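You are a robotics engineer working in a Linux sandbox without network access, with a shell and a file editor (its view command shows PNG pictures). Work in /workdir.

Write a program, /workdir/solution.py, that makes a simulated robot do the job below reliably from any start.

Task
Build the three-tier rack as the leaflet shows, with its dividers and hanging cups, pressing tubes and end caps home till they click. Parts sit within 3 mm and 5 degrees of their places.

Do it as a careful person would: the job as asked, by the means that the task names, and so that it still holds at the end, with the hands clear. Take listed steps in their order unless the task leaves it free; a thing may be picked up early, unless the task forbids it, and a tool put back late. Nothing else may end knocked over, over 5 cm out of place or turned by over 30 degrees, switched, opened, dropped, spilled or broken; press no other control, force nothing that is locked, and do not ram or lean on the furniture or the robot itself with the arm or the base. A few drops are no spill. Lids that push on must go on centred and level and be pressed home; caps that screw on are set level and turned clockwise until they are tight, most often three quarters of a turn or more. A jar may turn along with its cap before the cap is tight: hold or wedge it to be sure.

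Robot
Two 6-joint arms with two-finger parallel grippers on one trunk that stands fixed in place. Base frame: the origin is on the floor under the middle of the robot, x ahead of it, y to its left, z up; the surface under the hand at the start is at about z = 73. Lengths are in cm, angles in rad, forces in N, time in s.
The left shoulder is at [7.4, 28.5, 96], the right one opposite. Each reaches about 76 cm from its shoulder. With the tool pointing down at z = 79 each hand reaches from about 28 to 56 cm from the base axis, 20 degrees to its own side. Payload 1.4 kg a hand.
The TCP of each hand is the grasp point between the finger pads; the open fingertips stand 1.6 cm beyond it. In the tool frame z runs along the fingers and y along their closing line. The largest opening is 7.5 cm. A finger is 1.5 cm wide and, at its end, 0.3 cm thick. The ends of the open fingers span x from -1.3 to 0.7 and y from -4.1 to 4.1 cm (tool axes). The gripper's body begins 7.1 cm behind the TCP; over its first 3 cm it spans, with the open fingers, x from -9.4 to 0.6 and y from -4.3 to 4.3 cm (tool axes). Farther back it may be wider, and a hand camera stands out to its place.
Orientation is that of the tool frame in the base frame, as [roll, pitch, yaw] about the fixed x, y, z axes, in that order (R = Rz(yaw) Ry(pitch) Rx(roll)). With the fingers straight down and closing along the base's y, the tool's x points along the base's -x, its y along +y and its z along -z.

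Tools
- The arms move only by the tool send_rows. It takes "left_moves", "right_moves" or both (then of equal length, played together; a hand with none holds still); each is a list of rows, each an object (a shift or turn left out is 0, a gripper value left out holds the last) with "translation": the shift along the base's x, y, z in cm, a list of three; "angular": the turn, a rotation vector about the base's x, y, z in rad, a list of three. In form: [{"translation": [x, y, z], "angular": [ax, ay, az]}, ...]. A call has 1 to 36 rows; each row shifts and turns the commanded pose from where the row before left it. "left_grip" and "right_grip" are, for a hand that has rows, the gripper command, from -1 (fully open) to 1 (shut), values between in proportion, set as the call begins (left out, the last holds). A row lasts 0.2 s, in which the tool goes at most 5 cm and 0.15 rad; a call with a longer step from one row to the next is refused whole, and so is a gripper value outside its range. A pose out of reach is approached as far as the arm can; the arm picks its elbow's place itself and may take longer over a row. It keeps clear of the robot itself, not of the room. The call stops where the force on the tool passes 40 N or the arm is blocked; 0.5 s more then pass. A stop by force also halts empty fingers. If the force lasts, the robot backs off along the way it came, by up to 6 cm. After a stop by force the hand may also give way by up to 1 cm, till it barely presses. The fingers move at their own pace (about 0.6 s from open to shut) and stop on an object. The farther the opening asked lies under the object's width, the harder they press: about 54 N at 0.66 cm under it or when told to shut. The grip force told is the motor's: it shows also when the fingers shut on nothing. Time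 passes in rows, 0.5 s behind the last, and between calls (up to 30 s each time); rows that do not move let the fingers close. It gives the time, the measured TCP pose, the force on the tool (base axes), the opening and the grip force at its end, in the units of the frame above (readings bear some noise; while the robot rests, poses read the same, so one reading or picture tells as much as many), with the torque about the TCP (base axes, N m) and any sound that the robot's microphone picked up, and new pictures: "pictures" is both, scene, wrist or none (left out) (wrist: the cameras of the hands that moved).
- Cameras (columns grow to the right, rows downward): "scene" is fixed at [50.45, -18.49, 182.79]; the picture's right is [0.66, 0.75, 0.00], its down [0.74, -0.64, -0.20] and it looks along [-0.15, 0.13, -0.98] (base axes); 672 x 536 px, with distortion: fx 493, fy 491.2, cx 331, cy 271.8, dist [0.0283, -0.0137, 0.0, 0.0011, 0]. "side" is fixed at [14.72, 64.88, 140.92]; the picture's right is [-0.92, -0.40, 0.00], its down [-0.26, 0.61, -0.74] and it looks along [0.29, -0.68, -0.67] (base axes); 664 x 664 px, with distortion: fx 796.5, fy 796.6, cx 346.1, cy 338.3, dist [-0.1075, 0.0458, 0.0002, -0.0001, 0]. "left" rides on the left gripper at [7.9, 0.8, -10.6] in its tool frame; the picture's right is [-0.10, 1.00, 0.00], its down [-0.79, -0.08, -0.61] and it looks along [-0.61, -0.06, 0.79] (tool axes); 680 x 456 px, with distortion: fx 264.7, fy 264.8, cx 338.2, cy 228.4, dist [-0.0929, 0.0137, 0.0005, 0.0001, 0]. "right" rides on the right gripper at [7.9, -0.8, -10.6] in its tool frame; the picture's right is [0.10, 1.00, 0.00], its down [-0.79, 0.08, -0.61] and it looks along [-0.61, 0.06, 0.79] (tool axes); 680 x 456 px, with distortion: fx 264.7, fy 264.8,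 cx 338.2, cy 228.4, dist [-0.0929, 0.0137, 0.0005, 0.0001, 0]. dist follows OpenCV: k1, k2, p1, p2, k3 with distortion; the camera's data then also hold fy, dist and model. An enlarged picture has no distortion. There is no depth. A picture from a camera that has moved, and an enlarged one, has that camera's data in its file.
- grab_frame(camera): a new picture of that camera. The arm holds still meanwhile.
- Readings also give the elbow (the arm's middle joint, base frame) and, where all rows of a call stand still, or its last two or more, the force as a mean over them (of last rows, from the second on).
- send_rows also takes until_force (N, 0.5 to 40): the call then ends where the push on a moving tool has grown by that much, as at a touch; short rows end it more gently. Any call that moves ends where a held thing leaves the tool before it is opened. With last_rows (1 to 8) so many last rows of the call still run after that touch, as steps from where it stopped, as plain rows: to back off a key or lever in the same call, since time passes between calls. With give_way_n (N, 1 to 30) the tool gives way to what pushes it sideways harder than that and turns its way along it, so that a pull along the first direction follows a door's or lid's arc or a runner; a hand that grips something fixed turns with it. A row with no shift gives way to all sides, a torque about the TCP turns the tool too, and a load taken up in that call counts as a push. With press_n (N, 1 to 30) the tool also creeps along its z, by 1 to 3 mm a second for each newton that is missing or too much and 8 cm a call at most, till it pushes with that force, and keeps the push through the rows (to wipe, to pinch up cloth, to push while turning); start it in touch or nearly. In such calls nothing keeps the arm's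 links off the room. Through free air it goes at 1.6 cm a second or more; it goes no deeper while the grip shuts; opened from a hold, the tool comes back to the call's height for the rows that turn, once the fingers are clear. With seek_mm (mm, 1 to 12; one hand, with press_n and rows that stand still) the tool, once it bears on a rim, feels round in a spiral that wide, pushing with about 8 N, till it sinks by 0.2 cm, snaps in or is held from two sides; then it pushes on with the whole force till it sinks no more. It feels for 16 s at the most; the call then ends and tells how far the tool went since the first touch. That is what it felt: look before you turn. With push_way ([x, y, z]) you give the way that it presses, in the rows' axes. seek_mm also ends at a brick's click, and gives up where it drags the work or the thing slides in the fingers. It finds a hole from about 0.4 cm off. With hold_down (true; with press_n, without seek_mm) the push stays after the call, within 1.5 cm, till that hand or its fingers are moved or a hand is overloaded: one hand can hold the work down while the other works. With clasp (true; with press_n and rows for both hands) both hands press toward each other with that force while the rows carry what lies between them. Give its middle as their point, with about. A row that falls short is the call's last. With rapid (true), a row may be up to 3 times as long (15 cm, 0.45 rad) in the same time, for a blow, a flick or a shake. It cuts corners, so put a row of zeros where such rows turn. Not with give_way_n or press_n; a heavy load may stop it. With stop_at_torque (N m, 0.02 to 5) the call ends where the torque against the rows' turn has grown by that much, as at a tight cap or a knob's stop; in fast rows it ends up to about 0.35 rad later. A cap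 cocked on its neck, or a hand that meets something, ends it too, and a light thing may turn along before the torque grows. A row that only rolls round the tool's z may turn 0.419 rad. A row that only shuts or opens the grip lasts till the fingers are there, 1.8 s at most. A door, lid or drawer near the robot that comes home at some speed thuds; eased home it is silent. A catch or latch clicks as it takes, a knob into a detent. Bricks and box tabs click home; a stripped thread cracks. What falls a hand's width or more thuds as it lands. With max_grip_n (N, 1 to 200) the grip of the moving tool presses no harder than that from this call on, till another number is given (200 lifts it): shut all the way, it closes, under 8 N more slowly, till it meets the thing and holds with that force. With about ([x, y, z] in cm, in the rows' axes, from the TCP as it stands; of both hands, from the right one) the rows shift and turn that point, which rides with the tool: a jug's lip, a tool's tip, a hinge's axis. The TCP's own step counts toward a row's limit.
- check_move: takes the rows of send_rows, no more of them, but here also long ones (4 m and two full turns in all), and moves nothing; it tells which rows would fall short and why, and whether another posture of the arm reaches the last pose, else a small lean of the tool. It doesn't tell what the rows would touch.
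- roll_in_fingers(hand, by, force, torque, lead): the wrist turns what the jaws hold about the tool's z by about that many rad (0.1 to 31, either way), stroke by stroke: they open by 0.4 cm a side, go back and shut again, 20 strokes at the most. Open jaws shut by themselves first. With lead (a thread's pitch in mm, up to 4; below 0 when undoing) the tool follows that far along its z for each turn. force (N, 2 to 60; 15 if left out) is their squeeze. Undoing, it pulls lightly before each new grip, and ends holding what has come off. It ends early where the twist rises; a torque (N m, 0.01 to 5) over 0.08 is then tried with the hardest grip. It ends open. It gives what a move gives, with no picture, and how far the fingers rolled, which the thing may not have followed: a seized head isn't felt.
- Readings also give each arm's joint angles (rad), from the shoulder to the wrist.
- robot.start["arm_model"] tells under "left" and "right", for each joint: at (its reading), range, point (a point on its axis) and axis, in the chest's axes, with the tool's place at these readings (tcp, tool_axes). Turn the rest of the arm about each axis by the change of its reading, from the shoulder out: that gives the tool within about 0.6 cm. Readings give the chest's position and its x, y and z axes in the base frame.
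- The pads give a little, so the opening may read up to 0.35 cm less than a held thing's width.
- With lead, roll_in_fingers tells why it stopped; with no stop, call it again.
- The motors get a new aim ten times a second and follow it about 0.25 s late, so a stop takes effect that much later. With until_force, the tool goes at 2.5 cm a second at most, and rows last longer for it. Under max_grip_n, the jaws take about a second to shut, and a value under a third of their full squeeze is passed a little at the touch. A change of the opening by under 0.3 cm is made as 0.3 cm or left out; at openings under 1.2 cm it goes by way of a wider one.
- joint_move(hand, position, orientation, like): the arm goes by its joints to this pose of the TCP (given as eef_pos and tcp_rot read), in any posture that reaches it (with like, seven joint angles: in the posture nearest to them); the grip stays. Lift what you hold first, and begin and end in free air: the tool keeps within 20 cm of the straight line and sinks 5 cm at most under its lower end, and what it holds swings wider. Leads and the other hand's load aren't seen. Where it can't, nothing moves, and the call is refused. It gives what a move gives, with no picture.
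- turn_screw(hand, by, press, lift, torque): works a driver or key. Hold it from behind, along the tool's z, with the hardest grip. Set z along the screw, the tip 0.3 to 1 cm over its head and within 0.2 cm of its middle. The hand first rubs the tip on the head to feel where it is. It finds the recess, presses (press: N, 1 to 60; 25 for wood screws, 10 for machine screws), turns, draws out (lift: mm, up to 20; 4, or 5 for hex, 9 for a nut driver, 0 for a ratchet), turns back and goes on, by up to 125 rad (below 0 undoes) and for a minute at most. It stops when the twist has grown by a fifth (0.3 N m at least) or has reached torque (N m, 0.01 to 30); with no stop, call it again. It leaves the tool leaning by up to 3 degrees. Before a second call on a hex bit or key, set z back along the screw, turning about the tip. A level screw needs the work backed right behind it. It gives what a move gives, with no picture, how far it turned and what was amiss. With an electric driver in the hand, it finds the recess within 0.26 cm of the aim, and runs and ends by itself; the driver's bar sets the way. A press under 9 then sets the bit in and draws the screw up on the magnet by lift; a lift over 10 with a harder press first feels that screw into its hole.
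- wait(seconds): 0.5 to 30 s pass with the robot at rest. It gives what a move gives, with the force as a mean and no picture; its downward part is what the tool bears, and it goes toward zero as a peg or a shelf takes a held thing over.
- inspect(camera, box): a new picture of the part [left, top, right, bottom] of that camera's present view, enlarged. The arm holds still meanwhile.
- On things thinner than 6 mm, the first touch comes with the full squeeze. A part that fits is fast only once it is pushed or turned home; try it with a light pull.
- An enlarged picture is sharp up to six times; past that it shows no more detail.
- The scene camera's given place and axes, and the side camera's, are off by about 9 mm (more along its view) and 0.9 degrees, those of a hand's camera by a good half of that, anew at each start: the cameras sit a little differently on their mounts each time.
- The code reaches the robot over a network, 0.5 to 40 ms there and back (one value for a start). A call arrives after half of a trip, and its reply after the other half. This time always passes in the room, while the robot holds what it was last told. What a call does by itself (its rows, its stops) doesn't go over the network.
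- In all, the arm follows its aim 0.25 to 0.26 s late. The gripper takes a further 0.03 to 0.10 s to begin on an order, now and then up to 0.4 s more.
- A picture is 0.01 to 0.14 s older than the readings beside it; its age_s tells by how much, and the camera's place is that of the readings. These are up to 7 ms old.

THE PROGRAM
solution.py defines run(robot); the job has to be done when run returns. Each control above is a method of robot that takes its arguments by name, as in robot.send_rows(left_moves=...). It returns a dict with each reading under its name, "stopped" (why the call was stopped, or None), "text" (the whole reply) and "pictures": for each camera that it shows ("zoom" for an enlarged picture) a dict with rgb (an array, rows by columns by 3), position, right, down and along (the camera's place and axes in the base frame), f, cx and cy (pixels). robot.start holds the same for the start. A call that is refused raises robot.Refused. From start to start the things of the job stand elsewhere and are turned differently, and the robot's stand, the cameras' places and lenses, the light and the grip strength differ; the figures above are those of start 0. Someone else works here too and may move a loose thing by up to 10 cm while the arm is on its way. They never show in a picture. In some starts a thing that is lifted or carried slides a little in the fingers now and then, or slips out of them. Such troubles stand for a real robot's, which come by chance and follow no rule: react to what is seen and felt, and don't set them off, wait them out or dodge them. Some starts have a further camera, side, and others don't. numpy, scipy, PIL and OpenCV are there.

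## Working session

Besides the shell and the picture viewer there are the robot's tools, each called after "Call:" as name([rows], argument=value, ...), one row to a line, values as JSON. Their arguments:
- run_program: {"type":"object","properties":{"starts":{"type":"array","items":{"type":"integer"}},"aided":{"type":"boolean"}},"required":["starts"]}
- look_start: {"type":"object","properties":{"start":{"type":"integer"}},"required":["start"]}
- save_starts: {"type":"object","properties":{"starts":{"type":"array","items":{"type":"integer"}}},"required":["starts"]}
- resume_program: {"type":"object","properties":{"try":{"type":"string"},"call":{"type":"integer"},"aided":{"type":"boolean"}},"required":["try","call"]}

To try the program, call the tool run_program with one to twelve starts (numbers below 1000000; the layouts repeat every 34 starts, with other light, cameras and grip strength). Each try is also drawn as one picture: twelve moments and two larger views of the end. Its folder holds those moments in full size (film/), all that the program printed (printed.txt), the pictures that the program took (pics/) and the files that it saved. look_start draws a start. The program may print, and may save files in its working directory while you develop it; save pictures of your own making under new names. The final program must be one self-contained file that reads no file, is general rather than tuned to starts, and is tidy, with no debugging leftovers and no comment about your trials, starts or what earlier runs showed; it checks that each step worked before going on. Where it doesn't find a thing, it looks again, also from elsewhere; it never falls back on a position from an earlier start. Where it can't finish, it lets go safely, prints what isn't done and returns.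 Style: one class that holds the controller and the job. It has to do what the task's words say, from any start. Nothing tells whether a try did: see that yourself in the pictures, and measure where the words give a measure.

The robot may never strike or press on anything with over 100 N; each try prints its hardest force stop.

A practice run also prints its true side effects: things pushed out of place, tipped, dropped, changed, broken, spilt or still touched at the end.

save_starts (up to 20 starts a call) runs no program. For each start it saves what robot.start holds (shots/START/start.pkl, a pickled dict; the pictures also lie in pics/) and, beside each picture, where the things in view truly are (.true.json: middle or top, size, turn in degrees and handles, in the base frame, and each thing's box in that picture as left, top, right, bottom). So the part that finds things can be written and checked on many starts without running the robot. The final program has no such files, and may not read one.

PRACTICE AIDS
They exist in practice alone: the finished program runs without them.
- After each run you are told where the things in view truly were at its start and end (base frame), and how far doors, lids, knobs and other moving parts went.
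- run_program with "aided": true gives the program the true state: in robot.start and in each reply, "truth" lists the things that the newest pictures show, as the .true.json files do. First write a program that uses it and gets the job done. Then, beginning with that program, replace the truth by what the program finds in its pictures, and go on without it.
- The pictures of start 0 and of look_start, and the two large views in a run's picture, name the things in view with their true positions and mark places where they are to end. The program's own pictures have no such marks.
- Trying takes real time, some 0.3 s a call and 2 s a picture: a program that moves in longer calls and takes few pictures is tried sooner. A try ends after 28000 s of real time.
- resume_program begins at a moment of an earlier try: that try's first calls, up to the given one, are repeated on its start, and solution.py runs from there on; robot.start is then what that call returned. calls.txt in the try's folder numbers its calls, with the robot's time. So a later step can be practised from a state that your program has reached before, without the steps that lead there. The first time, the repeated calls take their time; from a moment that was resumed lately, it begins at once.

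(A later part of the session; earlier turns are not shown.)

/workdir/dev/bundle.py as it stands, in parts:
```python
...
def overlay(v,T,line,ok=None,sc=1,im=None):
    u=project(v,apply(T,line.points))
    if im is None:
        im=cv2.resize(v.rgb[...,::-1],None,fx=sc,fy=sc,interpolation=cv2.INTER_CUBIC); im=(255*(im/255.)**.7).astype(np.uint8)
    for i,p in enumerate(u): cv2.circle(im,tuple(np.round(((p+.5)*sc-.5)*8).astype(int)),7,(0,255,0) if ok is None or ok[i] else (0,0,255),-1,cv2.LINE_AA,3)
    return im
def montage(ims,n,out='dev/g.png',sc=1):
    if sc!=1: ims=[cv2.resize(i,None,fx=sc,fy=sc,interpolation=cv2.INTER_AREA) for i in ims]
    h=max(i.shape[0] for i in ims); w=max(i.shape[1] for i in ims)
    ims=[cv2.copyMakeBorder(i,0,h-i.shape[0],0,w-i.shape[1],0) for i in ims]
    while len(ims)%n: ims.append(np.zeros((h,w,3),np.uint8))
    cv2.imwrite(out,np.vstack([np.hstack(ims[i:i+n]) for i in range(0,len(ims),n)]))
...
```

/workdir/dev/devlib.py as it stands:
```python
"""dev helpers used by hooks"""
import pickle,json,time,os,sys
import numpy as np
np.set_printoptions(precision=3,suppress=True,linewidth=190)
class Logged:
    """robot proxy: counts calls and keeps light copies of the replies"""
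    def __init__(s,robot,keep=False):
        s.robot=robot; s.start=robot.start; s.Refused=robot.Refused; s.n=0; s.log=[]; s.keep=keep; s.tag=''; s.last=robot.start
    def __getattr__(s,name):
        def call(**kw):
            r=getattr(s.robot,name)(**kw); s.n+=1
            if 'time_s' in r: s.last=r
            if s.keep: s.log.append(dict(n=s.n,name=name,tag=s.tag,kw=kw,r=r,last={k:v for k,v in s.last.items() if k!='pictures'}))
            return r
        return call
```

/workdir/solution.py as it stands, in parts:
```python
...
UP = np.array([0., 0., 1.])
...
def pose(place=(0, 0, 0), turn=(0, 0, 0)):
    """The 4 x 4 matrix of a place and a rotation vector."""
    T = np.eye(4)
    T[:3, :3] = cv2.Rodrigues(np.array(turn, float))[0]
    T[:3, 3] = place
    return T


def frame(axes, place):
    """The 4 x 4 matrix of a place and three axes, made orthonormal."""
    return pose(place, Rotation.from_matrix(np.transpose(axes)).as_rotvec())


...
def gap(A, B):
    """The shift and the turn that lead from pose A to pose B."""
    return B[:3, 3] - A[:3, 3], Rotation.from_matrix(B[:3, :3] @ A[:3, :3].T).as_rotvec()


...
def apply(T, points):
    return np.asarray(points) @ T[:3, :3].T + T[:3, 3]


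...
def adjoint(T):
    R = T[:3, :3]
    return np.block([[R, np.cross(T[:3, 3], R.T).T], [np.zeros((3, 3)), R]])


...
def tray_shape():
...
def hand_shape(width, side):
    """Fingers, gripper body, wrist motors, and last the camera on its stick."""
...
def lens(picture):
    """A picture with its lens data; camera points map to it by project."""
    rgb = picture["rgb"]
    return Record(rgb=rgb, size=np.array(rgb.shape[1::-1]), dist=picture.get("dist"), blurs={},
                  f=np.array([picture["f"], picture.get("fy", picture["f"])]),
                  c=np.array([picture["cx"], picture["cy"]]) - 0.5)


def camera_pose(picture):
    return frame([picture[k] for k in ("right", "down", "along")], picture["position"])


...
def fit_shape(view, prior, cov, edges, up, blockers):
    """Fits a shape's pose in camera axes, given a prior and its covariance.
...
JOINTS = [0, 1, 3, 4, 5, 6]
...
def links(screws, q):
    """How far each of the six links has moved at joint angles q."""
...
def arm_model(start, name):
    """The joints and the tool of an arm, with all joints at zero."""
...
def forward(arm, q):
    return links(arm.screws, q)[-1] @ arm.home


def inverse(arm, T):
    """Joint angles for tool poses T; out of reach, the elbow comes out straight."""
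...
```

Call:
run_program(starts=[0,8,13,20,3,31])

```text
start 0: the program ran to its end; ended at 315 s after 208 calls; force stops 0; side effects: none; picture: runs/009_start0/film.png
truly, at the start (base frame, cm): cream rack tray middle [40.4, -12.4, 75.4], turned -42.0 degrees; green rack tray middle [24.6, 18.8, 75.4], turned 71.0 degrees; pink rack tray middle [27.0, -38.8, 75.4], turned 88.0 degrees; yellow tray divider middle [40.5, 29.9, 76.2], turned -90.0 degrees; yellow tray divider middle [40.5, 25.3, 76.2], turned -90.0 degrees; yellow tray divider middle [40.5, 20.7, 76.2], turned -90.0 degrees; yellow tray divider middle [40.5, 16.1, 76.2], turned -90.0 degrees; purple hanging cup middle [23.9, -1.9, 76.0], turned -170.0 degrees; purple hanging cup middle [18.7, -14.0, 76.0], turned -1.0 degrees; long white tube middle [51.0, 29.9, 80.2], turned -90.0 degrees; long white tube middle [51.0, 25.3, 80.2], turned -90.0 degrees; long white tube middle [51.0, 20.7, 80.2], turned -90.0 degrees; long white tube middle [51.0, 16.1, 80.2], turned -90.0 degrees; short blue tube middle [51.0, -28.1, 79.0], turned -90.0 degrees; short blue tube middle [51.0, -32.7, 79.0], turned -90.0 degrees; short blue tube middle [51.0, -37.3, 79.0], turned -90.0 degrees
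truly, at the end (base frame, cm): cream rack tray middle [40.4, -12.4, 75.4], turned -42.0 degrees; green rack tray middle [24.6, 18.8, 75.4], turned 71.0 degrees; pink rack tray middle [27.0, -38.8, 75.4], turned 88.0 degrees; yellow tray divider middle [40.5, 29.9, 76.2], turned -90.0 degrees; yellow tray divider middle [40.5, 25.3, 76.2], turned -90.0 degrees; yellow tray divider middle [40.5, 20.7, 76.2], turned -90.0 degrees; yellow tray divider middle [40.5, 16.1, 76.2], turned -90.0 degrees; purple hanging cup middle [23.9, -1.9, 76.0], turned -170.0 degrees; purple hanging cup middle [18.7, -14.0, 76.0], turned -1.0 degrees; long white tube middle [51.0, 29.9, 80.2], turned -90.0 degrees; long white tube middle [51.0, 25.3, 80.2], turned -90.0 degrees; long white tube middle [51.0, 20.7, 80.2], turned -90.0 degrees; long white tube middle [51.0, 16.1, 80.2], turned -90.0 degrees; short blue tube middle [51.0, -28.1, 79.0], turned -90.0 degrees; short blue tube middle [51.0, -32.7, 79.0], turned -90.0 degrees; short blue tube middle [51.0, -37.3, 79.0], turned -90.0 degrees
  0.001 -0.003 -0.003]
left 8 [True] [-0.024  0.826 -0.555 -0.157  0.524 -2.9  ] [ 0.134  0.032 -0.091 -0.001  0.006 -0.002]
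left 9 [True] [-0.015  0.836 -0.578 -0.142  0.53  -2.907] [ 0.084 -0.034 -0.083 -0.001 -0.001  0.001]
left 10 [True] [-0.013  0.86  -0.589 -0.164  0.496 -2.946] [ 0.148  0.007  0.001 -0.002 -0.    -0.003]
left 11 [False] [-0.013  0.86  -0.589 -0.164  0.496 -2.946] [ 0.017  0.001  0.    -0.    -0.    -0.   ]
left 12 [True] [-0.029  0.862 -0.583 -0.184  0.522 -2.942] [ 0.098  0.093 -0.022 -0.003  0.003 -0.002]
left 13 [True] [-0.042  0.861 -0.451 -0.311  0.502 -2.92 ] [ 0.039 -0.136 -0.091  0.    -0.001  0.003]
left 14 [True] [-0.047  0.865 -0.437 -0.317  0.502 -2.895] [ 0.119  0.054  0.012 -0.001  0.001  0.001]
left 15 [True] [-0.042  0.874 -0.352 -0.415  0.483 -2.877] [ 0.139  0.041 -0.105 -0.001  0.001  0.003]
right 0 [True] [ 0.069  0.263  0.31  -0.274  0.846  3.201] [ 0.026 -0.007  0.017 -0.    -0.001  0.001]
right 1 [True] [-0.056  0.269  0.056 -0.388  0.584  2.975] [ 0.067  0.101 -0.004 -0.003  0.003  0.   ]
right 2 [True] [ 0.003  0.154  0.106 -0.355  0.627  3.124] [ 0.053 -0.012 -0.062 -0.001 -0.001  0.002]
right 3 [True] [-0.059  0.14   0.089 -0.41   0.545  3.027] [ 0.029  0.056 -0.026 -0.002  0.001 -0.   ]
right 4 [True] [-0.067  0.058  0.14  -0.364  0.546  2.999] [ 0.095 -0.052 -0.081 -0.001  0.001 -0.   ]
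right 5 [True] [-0.244 -0.05   0.257 -0.485  0.178  2.798] [ 0.003  0.02  -0.013  0.    -0.003  0.   ]
right 6 [True] [-0.219 -0.074  0.317 -0.467  0.224  2.828] [ 0.155 -0.048 -0.104  0.002  0.002  0.   ]
right 7 [True] [-0.286 -0.047  0.33  -0.411  0.181  2.872] [ 0.099  0.131 -0.085 -0.001 -0.002 -0.001]
right 8 [True] [-0.311 -0.002  0.347 -0.431  0.215  2.862] [ 0.137 -0.041 -0.093 -0.001  0.003 -0.   ]
right 9 [True] [-0.347  0.032  0.383 -0.548  0.202  2.838] [-0.009  0.152 -0.034 -0.004  0.     0.   ]
right 10 [True] [-0.329  0.069  0.323 -0.514  0.274  2.933] [-0.026  0.199  0.067 -0.005 -0.004  0.002]
right 11 [True] [-0.332  0.067  0.308 -0.501  0.266  2.935] [ 0.018  0.104  0.002 -0.002  0.001  0.   ]
right 12 [True] [-0.341  0.092  0.335 -0.537  0.309  2.936] [ 0.11   0.033 -0.128 -0.002  0.003  0.   ]
right 13 [True] [-0.336  0.089  0.362 -0.609  0.333  2.955] [ 0.025  0.166  0.041 -0.003  0.001  0.005]
right 14 [True] [-0.316  0.055  0.381 -0.611  0.375  2.973] [ 0.053 -0.036 -0.034  0.004  0.001 -0.   ]
right 15 [True] [-0.317  0.047  0.375 -0.597  0.367  2.979] [ 0.083 -0.024 -0.012  0.     0.002 -0.001]

start 8: the program ran to its end; ended at 320 s after 215 calls; force stops 0; side effects: none; picture: runs/009_start8/film.png
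truly, at the start (base frame, cm): cream rack tray middle [44.9, 4.9, 75.4], turned -90.0 degrees; green rack tray middle [30.1, 36.4, 75.4], turned 76.0 degrees; pink rack tray middle [30.3, -29.3, 75.4], turned 85.0 degrees; yellow tray divider middle [45.4, 40.8, 76.2], turned -90.0 degrees; yellow tray divider middle [45.4, 36.2, 76.2], turned -90.0 degrees; yellow tray divider middle [45.4, 31.6, 76.2], turned -90.0 degrees; yellow tray divider middle [45.4, 27.0, 76.2], turned -90.0 degrees; purple hanging cup middle [31.9, 13.8, 76.0], turned 75.0 degrees; purple hanging cup middle [25.3, -2.3, 76.0], turned -15.0 degrees; long white tube middle [55.9, 40.8, 80.2], turned -90.0 degrees; long white tube middle [55.9, 36.2, 80.2], turned -90.0 degrees; long white tube middle [55.9, 31.6, 80.2], turned -90.0 degrees; long white tube middle [55.9, 27.0, 80.2], turned -90.0 degrees; short blue tube middle [55.9, -17.2, 79.0], turned -90.0 degrees; short blue tube middle [55.9, -21.8, 79.0], turned -90.0 degrees; short blue tube middle [55.9, -26.4, 79.0], turned -90.0 degrees
truly, at the end (base frame, cm): cream rack tray middle [44.9, 4.9, 75.4], turned -90.0 degrees; green rack tray middle [30.1, 36.4, 75.4], turned 76.0 degrees; pink rack tray middle [30.3, -29.3, 75.4], turned 85.0 degrees; yellow tray divider middle [45.4, 40.8, 76.2], turned -90.0 degrees; yellow tray divider middle [45.4, 36.2, 76.2], turned -90.0 degrees; yellow tray divider middle [45.4, 31.6, 76.2], turned -90.0 degrees; yellow tray divider middle [45.4, 27.0, 76.2], turned -90.0 degrees; purple hanging cup middle [31.9, 13.8, 76.0], turned 75.0 degrees; purple hanging cup middle [25.3, -2.3, 76.0], turned -15.0 degrees; long white tube middle [55.9, 40.8, 80.2], turned -90.0 degrees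; long white tube middle [55.9, 36.2, 80.2], turned -90.0 degrees; long white tube middle [55.9, 31.6, 80.2], turned -90.0 degrees; long white tube middle [55.9, 27.0, 80.2], turned -90.0 degrees; short blue tube middle [55.9, -17.2, 79.0], turned -90.0 degrees; short blue tube middle [55.9, -21.8, 79.0], turned -90.0 degrees; short blue tube middle [55.9, -26.4, 79.0], turned -90.0 degrees
4  0.004  0.003 -0.002]
left 8 [True] [ 0.537 -0.18  -0.002  0.098  1.334 -0.95 ] [ 0.055  0.017  0.032 -0.001 -0.001  0.   ]
left 9 [True] [ 0.536 -0.143  0.019  0.024  1.3   -0.96 ] [-0.158 -0.025  0.004  0.001 -0.004  0.   ]
left 10 [True] [ 0.547 -0.096  0.034 -0.028  1.309 -0.896] [-0.007 -0.075  0.064 -0.001 -0.001 -0.001]
left 11 [True] [ 0.588 -0.072  0.149 -0.211  1.308 -0.727] [ 0.077  0.091 -0.136  0.002  0.004  0.001]
left 12 [True] [ 0.595 -0.019  0.281 -0.452  1.346 -0.745] [ 0.102 -0.198  0.031  0.005 -0.    -0.004]
left 13 [True] [ 0.591 -0.01   0.264 -0.435  1.333 -0.756] [ 0.059 -0.004 -0.086  0.001  0.001 -0.   ]
left 14 [True] [ 0.578  0.019  0.28  -0.492  1.346 -0.818] [-0.082  0.086  0.042 -0.    -0.002  0.001]
left 15 [True] [ 0.57   0.015  0.282 -0.504  1.316 -0.86 ] [-0.086  0.026  0.016 -0.    -0.004  0.002]
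right 0 [True] [ 0.869  0.511 -0.228  0.672  3.42  -3.642] [-0.054 -0.011  0.029 -0.     0.002 -0.001]
right 1 [True] [ 0.572  0.597 -0.189  0.512  2.553 -3.885] [-0.204  0.184  0.068 -0.    -0.002 -0.001]
right 2 [True] [ 0.813  0.464 -0.125  0.404  2.883 -3.531] [ 0.085  0.143 -0.094  0.    -0.003  0.   ]
right 3 [True] [ 0.83   0.461 -0.123  0.391  2.793 -3.508] [-0.156  0.125  0.078 -0.001 -0.001 -0.   ]
right 4 [True] [ 0.812  0.632 -0.23   0.457  2.767 -3.649] [ 0.039  0.147  0.045  0.004 -0.002 -0.005]
right 5 [True] [ 0.818  0.676 -0.36   0.47   2.747 -3.655] [ 0.243  0.169 -0.1   -0.004  0.     0.001]
right 6 [True] [ 0.773  0.663 -0.395  0.481  2.816 -3.689] [ 0.114 -0.26  -0.108 -0.001  0.005  0.003]
right 7 [True] [ 0.79   0.699 -0.496  0.513  2.794 -3.713] [ 0.31   0.086 -0.076 -0.001  0.002 -0.   ]
right 8 [True] [ 0.777  0.707 -0.508  0.539  2.826 -3.738] [-0.058 -0.02  -0.014  0.005 -0.004 -0.002]
right 9 [True] [ 0.773  0.631 -0.402  0.492  2.805 -3.74 ] [ 0.031  0.137  0.173 -0.001 -0.002 -0.   ]
right 10 [True] [ 0.76   0.642 -0.418  0.524  2.81  -3.786] [-0.041 -0.043  0.037  0.005 -0.    -0.004]
right 11 [True] [ 0.748  0.591 -0.366  0.53   2.782 -3.784] [ 0.179  0.18   0.056 -0.004 -0.     0.   ]
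right 12 [True] [ 0.747  0.588 -0.373  0.542  2.802 -3.794] [ 0.021 -0.019 -0.047  0.001  0.004 -0.001]
right 13 [True] [ 0.745  0.589 -0.373  0.536  2.794 -3.787] [-0.051  0.094 -0.007 -0.001  0.     0.   ]
right 14 [True] [ 0.741  0.578 -0.382  0.558  2.814 -3.767] [ 0.014 -0.075 -0.094  0.003  0.003  0.002]
right 15 [True] [ 0.733  0.596 -0.407  0.537  2.819 -3.788] [-0.122  0.193 -0.104 -0.005 -0.005  0.   ]

start 13: the program ran to its end; ended at 318 s after 215 calls; force stops 0; side effects: none; picture: runs/009_start13/film.png
truly, at the start (base frame, cm): cream rack tray middle [36.5, -5.2, 75.4], turned -4.0 degrees; green rack tray middle [31.8, 23.9, 75.4], turned -91.0 degrees; pink rack tray middle [29.8, -39.7, 75.4], turned 108.0 degrees; yellow tray divider middle [45.9, 30.7, 76.2], turned -91.0 degrees; yellow tray divider middle [45.9, 26.1, 76.2], turned -91.0 degrees; yellow tray divider middle [45.8, 21.5, 76.2], turned -91.0 degrees; yellow tray divider middle [45.8, 16.9, 76.2], turned -91.0 degrees; purple hanging cup middle [42.8, 9.5, 76.0], turned 144.0 degrees; purple hanging cup middle [32.1, -15.5, 76.0], turned 1.0 degrees; long white tube middle [56.4, 30.6, 80.2], turned -91.0 degrees; long white tube middle [56.4, 26.0, 80.2], turned -91.0 degrees; long white tube middle [56.3, 21.4, 80.2], turned -91.0 degrees; long white tube middle [56.3, 16.8, 80.2], turned -91.0 degrees; short blue tube middle [55.8, -27.4, 79.0], turned -91.0 degrees; short blue tube middle [55.7, -32.0, 79.0], turned -91.0 degrees; short blue tube middle [55.7, -36.6, 79.0], turned -91.0 degrees
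truly, at the end (base frame, cm): cream rack tray middle [36.5, -5.2, 75.4], turned -4.0 degrees; green rack tray middle [31.8, 23.9, 75.4], turned -91.0 degrees; pink rack tray middle [29.8, -39.7, 75.4], turned 108.0 degrees; yellow tray divider middle [45.9, 30.7, 76.2], turned -91.0 degrees; yellow tray divider middle [45.9, 26.1, 76.2], turned -91.0 degrees; yellow tray divider middle [45.8, 21.5, 76.2], turned -91.0 degrees; yellow tray divider middle [45.8, 16.9, 76.2], turned -91.0 degrees; purple hanging cup middle [35.0, 4.4, 76.0], turned 148.0 degrees; purple hanging cup middle [32.1, -15.5, 76.0], turned 1.0 degrees; long white tube middle [56.4, 30.6, 80.2], turned -91.0 degrees; long white tube middle [56.4, 26.0, 80.2], turned -91.0 degrees; long white tube middle [56.3, 21.4, 80.2], turned -91.0 degrees; long white tube middle [56.3, 16.8, 80.2], turned -91.0 degrees; short blue tube middle [55.8, -27.4, 79.0], turned -91.0 degrees; short blue tube middle [55.7, -32.0, 79.0], turned -91.0 degrees; short blue tube middle [55.7, -36.6, 79.0], turned -91.0 degrees
.228 -1.196  5.383] [-0.067 -0.066 -0.182  0.005 -0.007 -0.003]
left 8 [True] [-1.236  0.446 -0.226  0.425 -1.215  5.417] [ 0.167 -0.021 -0.051  0.     0.    -0.002]
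left 9 [True] [-1.231  0.452 -0.14   0.322 -1.199  5.386] [ 0.148  0.053 -0.151 -0.    -0.004 -0.   ]
left 10 [True] [-1.231  0.424 -0.194  0.417 -1.202  5.41 ] [ 0.158 -0.051 -0.061  0.001  0.    -0.   ]
left 11 [True] [-1.259  0.482 -0.234  0.395 -1.224  5.368] [ 0.06   0.046 -0.188 -0.002 -0.001  0.001]
left 12 [True] [-1.222  0.518 -0.216  0.322 -1.184  5.449] [ 0.149  0.014  0.062  0.002 -0.002 -0.004]
left 13 [True] [-1.228  0.517 -0.149  0.26  -1.18   5.511] [ 0.163  0.066 -0.137 -0.002 -0.003  0.   ]
left 14 [True] [-1.232  0.533 -0.122  0.231 -1.183  5.506] [ 0.161  0.022 -0.063  0.001  0.001  0.003]
left 15 [True] [-1.236  0.55  -0.147  0.244 -1.196  5.518] [ 0.016  0.04  -0.152 -0.    -0.003  0.001]
right 0 [False] [0. 0. 0. 0. 0. 0.] [0. 0. 0. 0. 0. 0.]
right 1 [True] [ 0.817  0.876  0.042  1.26   0.26  -0.875] [-0.078 -0.027  0.023 -0.001  0.002 -0.   ]
right 2 [False] [ 0.817  0.876  0.042  1.26   0.26  -0.875] [-0.013 -0.005  0.004 -0.     0.    -0.   ]
right 3 [True] [ 1.254  0.552 -0.044  1.321  0.278 -0.314] [ 0.058  0.144 -0.166 -0.003 -0.    -0.002]
right 4 [False] [ 1.254  0.552 -0.044  1.321  0.278 -0.314] [ 0.015  0.036 -0.042 -0.001 -0.    -0.001]
right 5 [True] [ 1.355  0.522 -0.324  1.655  0.558 -0.69 ] [ 0.03  -0.215 -0.158  0.001  0.002 -0.   ]
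right 6 [False] [ 1.355  0.522 -0.324  1.655  0.558 -0.69 ] [ 0.011 -0.076 -0.056  0.     0.001 -0.   ]
right 7 [True] [ 1.343  0.672 -0.407  1.74   0.619 -0.938] [-0.019 -0.007  0.04   0.002 -0.002 -0.001]
right 8 [False] [ 1.343  0.672 -0.407  1.74   0.619 -0.938] [-0.004 -0.001  0.008  0.    -0.    -0.   ]
right 9 [True] [ 1.316  0.695 -0.416  1.661  0.576 -1.175] [ 0.046  0.173 -0.114 -0.003 -0.    -0.003]
right 10 [False] [ 1.316  0.695 -0.416  1.661  0.576 -1.175] [ 0.01   0.038 -0.025 -0.001 -0.    -0.001]
right 11 [True] [ 1.257  0.725 -0.358  1.607  0.627 -1.634] [ 0.003 -0.137  0.058  0.005 -0.002 -0.001]
right 12 [False] [ 1.257  0.725 -0.358  1.607  0.627 -1.634] [ 0.001 -0.033  0.014  0.001 -0.001 -0.   ]
right 13 [True] [ 1.257  0.751 -0.341  1.552  0.636 -1.682] [ 0.029  0.058  0.028 -0.    -0.    -0.002]
right 14 [False] [ 1.257  0.751 -0.341  1.552  0.636 -1.682] [ 0.006  0.011  0.005 -0.    -0.    -0.   ]
right 15 [True] [ 1.309  0.737 -0.346  1.574  0.629 -1.554] [-0.057  0.104 -0.143 -0.002 -0.001  0.001]

start 20: the program ran to its end; ended at 337 s after 214 calls; force stops 0; side effects: none; picture: runs/009_start20/film.png
truly, at the start (base frame, cm): cream rack tray middle [45.0, 10.6, 75.4], turned -162.0 degrees; green rack tray middle [23.7, 35.5, 75.4], turned -83.0 degrees; pink rack tray middle [26.4, -28.2, 75.4], turned -74.0 degrees; yellow tray divider middle [40.5, 39.9, 76.2], turned -90.0 degrees; yellow tray divider middle [40.5, 35.3, 76.2], turned -90.0 degrees; yellow tray divider middle [40.5, 30.7, 76.2], turned -90.0 degrees; yellow tray divider middle [40.5, 26.1, 76.2], turned -90.0 degrees; purple hanging cup middle [26.0, 12.7, 76.0], turned 116.0 degrees; purple hanging cup middle [23.0, 4.9, 76.0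], turned 99.0 degrees; long white tube middle [51.0, 39.9, 80.2], turned -90.0 degrees; long white tube middle [51.0, 35.3, 80.2], turned -90.0 degrees; long white tube middle [51.0, 30.7, 80.2], turned -90.0 degrees; long white tube middle [51.0, 26.1, 80.2], turned -90.0 degrees; short blue tube middle [51.0, -18.1, 79.0], turned -90.0 degrees; short blue tube middle [51.0, -22.7, 79.0], turned -90.0 degrees; short blue tube middle [51.0, -27.3, 79.0], turned -90.0 degrees
truly, at the end (base frame, cm): cream rack tray middle [45.0, 10.6, 75.4], turned -162.0 degrees; green rack tray middle [23.7, 35.5, 75.4], turned -83.0 degrees; pink rack tray middle [26.4, -28.2, 75.4], turned -74.0 degrees; yellow tray divider middle [40.5, 39.9, 76.2], turned -90.0 degrees; yellow tray divider middle [40.5, 35.3, 76.2], turned -90.0 degrees; yellow tray divider middle [40.5, 30.7, 76.2], turned -90.0 degrees; yellow tray divider middle [40.5, 26.1, 76.2], turned -90.0 degrees; purple hanging cup middle [26.0, 12.7, 76.0], turned 116.0 degrees; purple hanging cup middle [23.0, 4.9, 76.0], turned 99.0 degrees; long white tube middle [51.0, 39.9, 80.2], turned -90.0 degrees; long white tube middle [51.0, 35.3, 80.2], turned -90.0 degrees; long white tube middle [51.0, 30.7, 80.2], turned -90.0 degrees; long white tube middle [51.0, 26.1, 80.2], turned -90.0 degrees; short blue tube middle [51.0, -18.1, 79.0], turned -90.0 degrees; short blue tube middle [51.0, -22.7, 79.0], turned -90.0 degrees; short blue tube middle [51.0, -27.3, 79.0], turned -90.0 degrees
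8  0.    -0.001 -0.001]
left 8 [True] [ 0.239  0.149 -0.176  0.191  0.937 -2.742] [-0.03   0.016 -0.038 -0.002 -0.003 -0.001]
left 9 [True] [ 0.239  0.155 -0.162  0.17   0.923 -2.717] [-0.054 -0.043 -0.057 -0.002 -0.002  0.001]
left 10 [True] [ 0.296  0.124 -0.145  0.144  1.019 -2.677] [ 0.017 -0.07  -0.03   0.003 -0.004  0.   ]
left 11 [True] [ 0.28   0.129 -0.15   0.14   0.991 -2.707] [ 0.008 -0.002 -0.026 -0.001 -0.002  0.002]
left 12 [True] [ 0.28   0.133 -0.138  0.107  1.013 -2.689] [-0.061 -0.051  0.021  0.001 -0.004 -0.001]
left 13 [True] [ 0.275  0.132 -0.124  0.093  1.001 -2.685] [ 0.183 -0.04  -0.066  0.004  0.    -0.   ]
left 14 [True] [ 0.285  0.139 -0.092  0.047  1.007 -2.681] [-0.035  0.01  -0.009 -0.     0.001 -0.001]
left 15 [True] [ 0.297  0.138 -0.018 -0.037  1.004 -2.667] [ 0.149 -0.029 -0.064  0.002  0.001 -0.001]
right 0 [True] [-0.116 -0.269  0.372  0.304  0.582 -3.59 ] [ 0.036  0.017 -0.026  0.    -0.001 -0.001]
right 1 [True] [-0.144  0.023  0.137  0.214  0.083 -3.425] [-0.148 -0.018 -0.123  0.001 -0.004  0.002]
right 2 [True] [ 0.13   0.126  0.22  -0.25   0.165 -3.028] [ 0.155  0.072  0.007 -0.001  0.001  0.001]
right 3 [True] [ 0.112  0.216  0.056 -0.179  0.104 -3.047] [-0.016 -0.067 -0.088  0.001 -0.002  0.001]
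right 4 [True] [ 0.101  0.203  0.193 -0.272  0.141 -3.157] [ 0.177 -0.075 -0.052  0.004  0.001 -0.002]
right 5 [True] [ 0.074  0.324  0.004 -0.295  0.166 -3.163] [ 0.232  0.163 -0.061 -0.003  0.     0.002]
right 6 [True] [ 0.061  0.368  0.    -0.287  0.196 -3.294] [ 0.172 -0.007 -0.035  0.004  0.002 -0.003]
right 7 [True] [ 0.021  0.409 -0.075 -0.245  0.149 -3.328] [ 0.069  0.158 -0.074 -0.002 -0.001  0.   ]
right 8 [True] [ 0.052  0.439 -0.04  -0.338  0.152 -3.294] [ 0.124  0.095 -0.004 -0.002  0.001  0.001]
right 9 [True] [ 0.032  0.439 -0.009 -0.387  0.118 -3.299] [ 0.107  0.089 -0.161 -0.006 -0.001  0.002]
right 10 [True] [ 0.022  0.547 -0.039 -0.41   0.109 -3.402] [ 0.171 -0.063  0.088  0.001 -0.001 -0.004]
right 11 [True] [ 0.001  0.58  -0.034 -0.459  0.089 -3.428] [ 0.001  0.156 -0.052 -0.003 -0.002 -0.001]
right 12 [True] [-0.004  0.579 -0.009 -0.474  0.121 -3.438] [ 0.119 -0.006 -0.055  0.003  0.004 -0.001]
right 13 [True] [-0.013  0.586 -0.022 -0.453  0.095 -3.448] [-0.003 -0.03  -0.024 -0.    -0.002 -0.002]
right 14 [True] [-0.009  0.601 -0.023 -0.458  0.099 -3.458] [ 0.051  0.001  0.023  0.001 -0.    -0.001]
right 15 [True] [-0.003  0.6   -0.022 -0.465  0.106 -3.464] [ 0.187  0.003 -0.048 -0.002 -0.001 -0.   ]

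start 3: the program ran to its end; ended at 324 s after 218 calls; force stops 0; side effects: none; picture: runs/009_start3/film.png
truly, at the start (base frame, cm): cream rack tray middle [46.3, 12.9, 75.4], turned 123.0 degrees; green rack tray middle [36.5, 37.3, 75.4], turned -89.0 degrees; pink rack tray middle [37.1, -20.7, 75.4], turned -89.0 degrees; yellow tray divider middle [50.5, 44.4, 76.2], turned -89.0 degrees; yellow tray divider middle [50.5, 39.8, 76.2], turned -89.0 degrees; yellow tray divider middle [50.5, 35.2, 76.2], turned -89.0 degrees; yellow tray divider middle [50.6, 30.6, 76.2], turned -89.0 degrees; purple hanging cup middle [31.0, 17.8, 76.0], turned 77.0 degrees; purple hanging cup middle [33.2, -5.9, 76.0], turned 93.0 degrees; long white tube middle [60.9, 44.5, 80.2], turned -89.0 degrees; long white tube middle [61.0, 39.9, 80.2], turned -89.0 degrees; long white tube middle [61.0, 35.3, 80.2], turned -89.0 degrees; long white tube middle [61.1, 30.7, 80.2], turned -89.0 degrees; short blue tube middle [61.5, -13.5, 79.0], turned -89.0 degrees; short blue tube middle [61.6, -18.1, 79.0], turned -89.0 degrees; short blue tube middle [61.6, -22.7, 79.0], turned -89.0 degrees
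truly, at the end (base frame, cm): cream rack tray middle [46.3, 12.9, 75.4], turned 123.0 degrees; green rack tray middle [36.5, 37.3, 75.4], turned -89.0 degrees; pink rack tray middle [37.1, -20.7, 75.4], turned -89.0 degrees; yellow tray divider middle [50.5, 44.4, 76.2], turned -89.0 degrees; yellow tray divider middle [50.5, 39.8, 76.2], turned -89.0 degrees; yellow tray divider middle [50.5, 35.2, 76.2], turned -89.0 degrees; yellow tray divider middle [50.6, 30.6, 76.2], turned -89.0 degrees; purple hanging cup middle [31.0, 17.8, 76.0], turned 77.0 degrees; purple hanging cup middle [33.2, -5.9, 76.0], turned 93.0 degrees; long white tube middle [60.9, 44.5, 80.2], turned -89.0 degrees; long white tube middle [61.0, 39.9, 80.2], turned -89.0 degrees; long white tube middle [61.0, 35.3, 80.2], turned -89.0 degrees; long white tube middle [61.1, 30.7, 80.2], turned -89.0 degrees; short blue tube middle [61.5, -13.5, 79.0], turned -89.0 degrees; short blue tube middle [61.6, -18.1, 79.0], turned -89.0 degrees; short blue tube middle [61.6, -22.7, 79.0], turned -89.0 degrees
3  0.     0.002  0.   ]
left 8 [True] [-0.269 -0.526  0.479 -0.92  -1.099 -2.763] [ 0.135 -0.148 -0.018  0.002  0.002  0.001]
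left 9 [True] [-0.261 -0.498  0.472 -0.925 -1.128 -2.608] [ 0.185  0.009 -0.021 -0.001  0.002 -0.   ]
left 10 [True] [-0.266 -0.452  0.509 -1.033 -1.12  -2.676] [ 0.13   0.097  0.12  -0.003  0.001  0.001]
left 11 [True] [-0.319 -0.38   0.47  -1.088 -1.17  -2.887] [ 0.287  0.105 -0.039 -0.003 -0.     0.003]
left 12 [True] [-0.321 -0.39   0.476 -1.09  -1.17  -2.884] [ 0.132  0.03  -0.009 -0.002 -0.001  0.002]
left 13 [True] [-0.33  -0.389  0.496 -1.135 -1.208 -2.994] [ 0.111 -0.063 -0.18   0.006 -0.001 -0.002]
left 14 [True] [-0.322 -0.376  0.512 -1.16  -1.213 -3.046] [ 0.145 -0.073 -0.12   0.002  0.     0.003]
left 15 [True] [-0.329 -0.387  0.499 -1.139 -1.221 -3.056] [ 0.066 -0.034 -0.126  0.    -0.002  0.001]
right 0 [True] [-0.512  0.326  0.384  0.387 -0.186 -1.136] [ 0.015 -0.029  0.016 -0.001 -0.    -0.   ]
right 1 [True] [-0.644  0.693 -0.487  0.657 -0.608 -1.449] [ 0.222  0.083 -0.122 -0.001  0.    -0.   ]
right 2 [True] [-0.831  0.668 -0.471  0.814 -0.561 -1.428] [ 0.274 -0.036 -0.123 -0.     0.002  0.001]
right 3 [True] [-0.843  0.611 -0.365  0.669 -0.604 -1.447] [ 0.103  0.103 -0.059 -0.003 -0.005 -0.   ]
right 4 [True] [-0.826  0.639 -0.386  0.684 -0.603 -1.447] [ 0.069  0.056 -0.006 -0.001 -0.    -0.   ]
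right 5 [True] [-0.787  0.69  -0.422  0.587 -0.551 -1.394] [ 0.18   0.164 -0.126 -0.002  0.001  0.001]
right 6 [True] [-0.823  0.671 -0.394  0.565 -0.53  -1.371] [ 0.126 -0.036 -0.138  0.     0.001  0.002]
right 7 [True] [-0.842  0.696 -0.402  0.569 -0.586 -1.353] [-0.003  0.055 -0.115 -0.002 -0.005 -0.001]
right 8 [True] [-0.843  0.722 -0.36   0.536 -0.565 -1.307] [ 0.148 -0.019 -0.076 -0.001  0.004  0.001]
right 9 [True] [-0.841  0.743 -0.456  0.62  -0.573 -1.276] [ 0.099  0.119 -0.12  -0.     0.001 -0.001]
right 10 [True] [-0.848  0.804 -0.512  0.663 -0.594 -1.332] [ 0.134 -0.086  0.007  0.004  0.002 -0.003]
right 11 [True] [-0.847  0.819 -0.544  0.681 -0.59  -1.323] [ 0.083  0.023 -0.083 -0.001 -0.003  0.   ]
right 12 [True] [-0.843  0.86  -0.575  0.689 -0.605 -1.357] [ 0.112  0.042  0.022  0.002  0.001 -0.002]
right 13 [True] [-0.866  0.9   -0.632  0.711 -0.643 -1.375] [ 0.061 -0.004 -0.131  0.001 -0.002 -0.001]
right 14 [True] [-0.868  0.869 -0.515  0.633 -0.661 -1.389] [ 0.201  0.039 -0.062 -0.001  0.002 -0.001]
right 15 [True] [-0.868  0.878 -0.548  0.66  -0.66  -1.381] [-0.005  0.059 -0.078 -0.002 -0.002  0.001]

start 31: the program ran to its end; ended at 316 s after 211 calls; force stops 0; side effects: none; picture: runs/009_start31/film.png
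truly, at the start (base frame, cm): cream rack tray middle [41.4, -8.3, 75.4], turned 46.0 degrees; green rack tray middle [26.5, 23.0, 75.4], turned -90.0 degrees; pink rack tray middle [26.5, -35.0, 75.4], turned -90.0 degrees; yellow tray divider middle [40.5, 29.9, 76.2], turned -90.0 degrees; yellow tray divider middle [40.5, 25.3, 76.2], turned -90.0 degrees; yellow tray divider middle [40.5, 20.7, 76.2], turned -90.0 degrees; yellow tray divider middle [40.5, 16.1, 76.2], turned -90.0 degrees; purple hanging cup middle [53.0, 7.0, 76.0], turned -158.0 degrees; purple hanging cup middle [23.8, -16.9, 76.0], turned -96.0 degrees; long white tube middle [51.0, 29.9, 80.2], turned -90.0 degrees; long white tube middle [51.0, 25.3, 80.2], turned -90.0 degrees; long white tube middle [51.0, 20.7, 80.2], turned -90.0 degrees; long white tube middle [51.0, 16.1, 80.2], turned -90.0 degrees; short blue tube middle [51.0, -28.1, 79.0], turned -90.0 degrees; short blue tube middle [51.0, -32.7, 79.0], turned -90.0 degrees; short blue tube middle [51.0, -37.3, 79.0], turned -90.0 degrees
truly, at the end (base frame, cm): cream rack tray middle [41.4, -8.3, 75.4], turned 46.0 degrees; green rack tray middle [26.5, 23.0, 75.4], turned -90.0 degrees; pink rack tray middle [26.5, -35.0, 75.4], turned -90.0 degrees; yellow tray divider middle [40.5, 29.9, 76.2], turned -90.0 degrees; yellow tray divider middle [40.5, 25.3, 76.2], turned -90.0 degrees; yellow tray divider middle [40.5, 20.7, 76.2], turned -90.0 degrees; yellow tray divider middle [40.5, 16.1, 76.2], turned -90.0 degrees; purple hanging cup middle [53.0, 7.0, 76.0], turned -158.0 degrees; purple hanging cup middle [23.8, -16.9, 76.0], turned -96.0 degrees; long white tube middle [51.0, 29.9, 80.2], turned -90.0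 degrees; long white tube middle [51.0, 25.3, 80.2], turned -90.0 degrees; long white tube middle [51.0, 20.7, 80.2], turned -90.0 degrees; long white tube middle [51.0, 16.1, 80.2], turned -90.0 degrees; short blue tube middle [51.0, -28.1, 79.0], turned -90.0 degrees; short blue tube middle [51.0, -32.7, 79.0], turned -90.0 degrees; short blue tube middle [51.0, -37.3, 79.0], turned -90.0 degrees
-0.104 -0.012  0.002 -0.004  0.001]
left 8 [True] [-0.657  1.05  -0.604  1.005  0.094  0.869] [ 0.126  0.001  0.007 -0.001  0.003  0.001]
left 9 [True] [-0.667  1.03  -0.589  1.001  0.057  0.929] [ 0.008  0.042  0.072 -0.001 -0.003  0.002]
left 10 [True] [-0.669  1.015 -0.639  1.08   0.059  0.948] [ 0.101  0.003 -0.031 -0.001  0.002 -0.   ]
left 11 [True] [-0.673  0.977 -0.62   1.071  0.043  0.854] [ 0.174 -0.035  0.035  0.004  0.     0.001]
left 12 [True] [-0.694  0.968 -0.605  1.064  0.054  0.777] [ 0.088  0.108 -0.057  0.001  0.003 -0.002]
left 13 [True] [-0.704  0.978 -0.628  1.075  0.04   0.742] [-0.015  0.053 -0.067 -0.    -0.003  0.001]
left 14 [True] [-0.712  0.998 -0.642  1.084  0.022  0.699] [0.079 0.026 0.053 0.001 0.    0.003]
left 15 [True] [-0.712  1.019 -0.664  1.092  0.019  0.723] [-0.02  -0.077 -0.099  0.001 -0.001 -0.001]
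right 0 [True] [ 0.4   -0.158  0.044 -0.582  0.179  0.499] [ 0.035  0.014  0.013  0.    -0.001  0.   ]
right 1 [True] [ 0.245  0.043 -0.392 -0.313 -0.08   0.318] [ 0.005 -0.033 -0.117 -0.001  0.     0.   ]
right 2 [True] [ 0.43  -0.261  0.141 -0.653  0.112  0.363] [ 0.246 -0.065 -0.155  0.002 -0.003 -0.   ]
right 3 [True] [ 0.434 -0.278  0.119 -0.765  0.074  0.324] [ 0.172 -0.002 -0.145 -0.003  0.002  0.001]
right 4 [True] [ 0.502 -0.451  0.283 -0.868  0.107  0.278] [ 0.181  0.029 -0.284  0.001 -0.002 -0.001]
right 5 [True] [ 0.5   -0.481  0.297 -0.907  0.074  0.269] [ 0.148 -0.005 -0.147 -0.002  0.002 -0.   ]
right 6 [True] [ 0.639 -0.445  0.29  -0.947  0.162  0.307] [ 0.245 -0.053 -0.107 -0.002 -0.003  0.   ]
right 7 [True] [ 0.581 -0.52   0.352 -1.     0.061  0.263] [ 0.119  0.03  -0.093  0.001 -0.005 -0.   ]
right 8 [True] [ 0.617 -0.507  0.402 -1.032  0.071  0.212] [ 0.164 -0.077 -0.058  0.003 -0.004 -0.004]
right 9 [True] [ 0.459 -0.546  0.535 -1.281  0.006 -0.043] [ 0.262  0.018 -0.313  0.004 -0.001 -0.004]
right 10 [True] [ 0.495 -0.501  0.582 -1.372  0.034 -0.009] [ 0.13  -0.136  0.108 -0.002 -0.001  0.002]
right 11 [True] [ 0.45  -0.498  0.565 -1.402  0.012 -0.091] [ 0.17  -0.107 -0.153  0.003 -0.001 -0.002]
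right 12 [True] [ 0.467 -0.463  0.606 -1.486  0.067 -0.06 ] [0.174 0.057 0.061 0.005 0.005 0.001]
right 13 [True] [ 0.464 -0.431  0.559 -1.459  0.059 -0.07 ] [ 0.011  0.008 -0.142  0.002  0.001 -0.002]
right 14 [True] [ 0.499 -0.416  0.567 -1.485  0.075 -0.076] [ 0.202 -0.062 -0.091 -0.001 -0.002 -0.   ]
right 15 [True] [ 0.477 -0.389  0.572 -1.528  0.045 -0.098] [-0.021  0.08  -0.172 -0.007 -0.     0.003]
```

```bash
cd /workdir
cat > dev/k2.py <<'E'
from bundle import *
out={}
sh=tray_shape()
for s in (0,8,13,20,3,31):
    D=pickle.load(open(f'runs/009_start{s}/log.pkl','rb')); P={n:T for n,T in D['parts'] if 'rack' in n}; O=[]
    for h,(bias,mount,eye) in zip(('left','right'),D['arms']):
        a=arm_model(D['start'],h)
        for e in D['log']:
            if e['name'] in('inspect','grab_frame') and e['kw']['camera']==h and (e['tag'].startswith('cal') or e['tag']=='full'):
                pic,=e['r']['pictures'].values(); q=inverse(a,camera_pose(pic)@inv(mount)); qj=np.array(e['last'][h+'_joint angles'])[JOINTS]
                Te=frame(Rotation.from_euler('xyz',e['last'][h+'_tcp_rot']).as_matrix().T,e['last'][h+'_eef_pos'])
                F=forward(a,q+bias); C=F@eye; v=lens(pic); hs=hand_shape(7.5,a.side).solids[:-2]
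                for n,T in P.items():
                    if e['tag']!='full' and n!=e['tag'][4:]: continue
                    pr=inv(C)@T; A=adjoint(inv(pr)); cov=A@np.diag(np.r_[.25,.25,.25,.008,.008,.008]**2)@A.T
                    f=fit_shape(v,pr,cov,sh.edges,UP,lambda T:[(T,sh.solids),(inv(eye),hs)])
                    if f and f.quality>.7 and f.found.sum()>150: O.append(dict(h=h,n=n,T=f.T,info=f.info,C=camera_pose(pic),qj=qj,Te=Te,tag=e['tag'],quality=f.quality,call=e['n']))
                    elif e['tag']!='full': print(s,h,e['n'],f and (f.quality,f.found.sum()))
    out[s]=dict(O=O,P=P,arms=D['arms'],start={k:v for k,v in D['start'].items() if k!='pictures'}); print(s,len(O),np.mean([o['quality'] for o in O]))
pickle.dump(out,open('dev/k2.pkl','wb'))
E
python dev/k2.py
cat > dev/k3.py <<'E'
from bundle import *
from scipy.optimize import least_squares
MT={'left':pose([7.96,0.77,-10.64],[-0.4963,-0.5474,1.6013]),'right':pose([7.96,-0.77,-10.64],[-0.534,-0.484,1.415])}
out=pickle.load(open('dev/k2.pkl','rb'))
def torque(a,q):
    L=links(a.screws,q); P=np.array([apply(T,p) for T,p in zip(L,a.points)]); Ax=np.array([T[:3,:3]@S[(2,0,1),(1,2,0)] for T,S in zip(L,a.screws)])
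    com=[(P[1]+P[2])/2,(P[2]+P[3])/2,(P[3]+P[4])/2,P[4],apply(L[5]@a.home,(-3.8,0,-9.))]; m=[1.3,1.,.45,.4,.75]
    return np.array([sum(-mm*.0981*np.cross(c-P[j],UP)@Ax[j] for k,(c,mm) in enumerate(zip(com,m)) if k+1>=j) for j in range(6)])
res={}
for src,flex in (('C',0),('qj',0),('Te',0),('qj',1),('C',1),('qj',2)):
    R=[]
    for s,D in out.items():
        names=list(D['P']); A={h:arm_model(D['start'],h) for h in MT}; O=[o for o in D['O'] if o['tag']!='full']
        for o in O:
            a=A[o['h']]; o['q']=o['qj'] if src=='qj' else inverse(a,o['Te'] if src=='Te' else o['C']@inv(MT[o['h']])); o['tau']=torque(a,o['q'])
        def err(x):
            E=[]
            for o in O:
                k=24*(o['h']=='right'); y=x[k:k+24]; j=names.index(o['n']); z=x[48+3*j:51+3*j]
                C=forward(A[o['h']],o['q']+y[:6]+(flex>0)*y[12:18]*o['tau']+(flex>1)*y[18:24]*np.tanh(o['tau']/.1))@MT[o['h']]@pose(y[6:9],y[9:12])
                T=D['P'][o['n']].copy(); T=pose((T[0,3]+z[0],T[1,3]+z[1],73.6+x[-1]),(0,0,np.arctan2(T[1,0],T[0,0])+z[2]))
                E.append(np.r_[gap(T,C@o['T'])])
            return np.array(E)
        sig=np.r_[np.tile(np.r_[[.05]*6,1,1,1,.01,.01,.01,[.01]*12],2),np.tile((.05,.05,.01),3),.02]
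        r=least_squares(lambda x:np.r_[(err(x)/np.repeat((.08,.003),3)).ravel(),x/sig],np.zeros(58),x_scale=sig,max_nfev=5)
        R.append(err(r.x)); res[src,flex,s]=r.x
        if flex==1 and src=='qj': print(s,'mount',r.x[6:9],r.x[30:33],'flex mrad/Nm',1e3*r.x[13:18],1e3*r.x[37:42])
    R=np.vstack(R); print(src,flex,R.std(0)*np.repeat((1,57.3),3))
pickle.dump(res,open('dev/k3.pkl','wb'))
E
time python dev/k3.py
```

```text
0 left 16 (np.float64(0.6121281464530892), np.int64(535))
0 left 32 (np.float64(0.6907216494845361), np.int64(536))
0 left 36 (np.float64(0.6953405017921147), np.int64(582))
0 left 40 (np.float64(0.6716604244694132), np.int64(538))
0 left 51 (np.float64(0.4711111111111111), np.int64(424))
0 left 55 (np.float64(0.6635071090047393), np.int64(560))
0 left 62 (np.float64(0.6946564885496184), np.int64(546))
0 right 151 (np.float64(0.6896984924623115), np.int64(549))
0 33 0.7652836109884537
8 43 0.82210735007843
13 left 12 (np.float64(0.6647727272727273), np.int64(585))
13 left 19 (np.float64(0.6619217081850534), np.int64(558))
13 right 111 (np.float64(0.5485854858548586), np.int64(446))
13 right 115 (np.float64(0.6726256983240223), np.int64(602))
13 right 118 (np.float64(0.6437768240343348), np.int64(600))
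13 right 124 (np.float64(0.6621468926553672), np.int64(586))
13 right 131 (np.float64(0.5840807174887892), np.int64(521))
13 right 136 (np.float64(0.6993603411513859), np.int64(656))
13 right 140 (np.float64(0.5950617283950618), np.int64(482))
13 right 148 (np.float64(0.5868772782503038), np.int64(483))
13 right 156 (np.float64(0.6617480136208853), np.int64(583))
13 right 161 (np.float64(0.6924004825090471), np.int64(574))
13 right 164 (np.float64(0.6920454545454545), np.int64(609))
13 27 0.7428049394881119
20 left 58 (np.float64(0.6624365482233503), np.int64(522))
20 right 111 (np.float64(0.6822323462414579), np.int64(599))
20 right 135 (np.float64(0.6666666666666666), np.int64(464))
20 right 139 (np.float64(0.6401384083044983), np.int64(555))
20 right 146 (np.float64(0.6311787072243346), np.int64(498))
20 right 150 (np.float64(0.6164542294322132), np.int64(532))
20 right 161 (np.float64(0.6767123287671233), np.int64(494))
20 31 0.7705683834266854
3 35 0.808217353554527
31 42 0.8016312249337048
C 0 [0.068 0.059 0.065 0.248 0.157 0.091]
qj 0 [0.069 0.06  0.067 0.247 0.157 0.098]
Te 0 [0.066 0.057 0.064 0.253 0.155 0.093]
0 mount [ 0.075  0.204 -1.442] [ 0.077  0.025 -0.599] flex mrad/Nm [ 0.615  1.185  1.773 -1.771  1.077] [ 0.686  2.008  5.836  1.609 -0.179]
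8 mount [-0.285 -0.125 -1.152] [ 0.533 -0.119  0.091] flex mrad/Nm [0.601 3.322 4.762 1.51  1.039] [ 0.185 -1.295 11.03   3.526  0.617]
13 mount [ 0.21  -0.185 -0.204] [-0.312 -0.515  0.089] flex mrad/Nm [1.512 1.581 8.637 6.958 0.303] [-5.176 -1.978 -4.534  0.993 -0.224]
20 mount [ 0.223  0.511 -0.444] [ 0.6   -0.252  0.06 ] flex mrad/Nm [ 0.416 -0.721  7.322  6.921  0.492] [ 0.663 -1.849  4.369 -0.786  0.135]
3 mount [0.361 0.076 0.057] [ 0.729 -0.335  0.253] flex mrad/Nm [1.294 1.53  6.97  7.017 1.017] [0.642 0.34  5.79  6.929 0.619]
31 mount [-0.393 -0.631 -0.453] [ 0.442  0.605 -0.257] flex mrad/Nm [0.53  1.414 9.022 3.054 0.179] [ 1.078  0.574  2.694 -8.285  1.079]
qj 1 [0.053 0.053 0.048 0.206 0.134 0.098]
C 1 [0.051 0.053 0.045 0.204 0.13  0.09 ]
qj 2 [0.046 0.053 0.048 0.205 0.128 0.093]
real	0m45.107s
user	0m59.468s
sys	0m0.115s
```

```bash
cd /workdir; cat > dev/k4.py <<'E'
from bundle import *
sh=tray_shape(); ims=[]
for s,calls in ((0,(16,51)),(13,(111,131)),(20,(139,150))):
    D=pickle.load(open(f'runs/009_start{s}/log.pkl','rb')); P={n:T for n,T in D['parts'] if 'rack' in n}
    for e in D['log']:
        if e['n'] in calls:
            h=e['kw']['camera']; bias,mount,eye=D['arms'][h=='right']; a=arm_model(D['start'],h)
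            pic,=e['r']['pictures'].values(); q=inverse(a,camera_pose(pic)@inv(mount)); C=forward(a,q+bias)@eye; v=lens(pic); hs=hand_shape(7.5,a.side).solids[:-2]
            pr=inv(C)@P[e['tag'][4:]]; A=adjoint(inv(pr)); cov=A@np.diag(np.r_[.25,.25,.25,.008,.008,.008]**2)@A.T
            f=fit_shape(v,pr,cov,sh.edges,UP,lambda T:[(T,sh.solids),(inv(eye),hs)]); ims.append(overlay(v,f.T,f.line,f.found,1.4))
montage(ims,2)
E
python dev/k4.py
```

```text
(no output)
```

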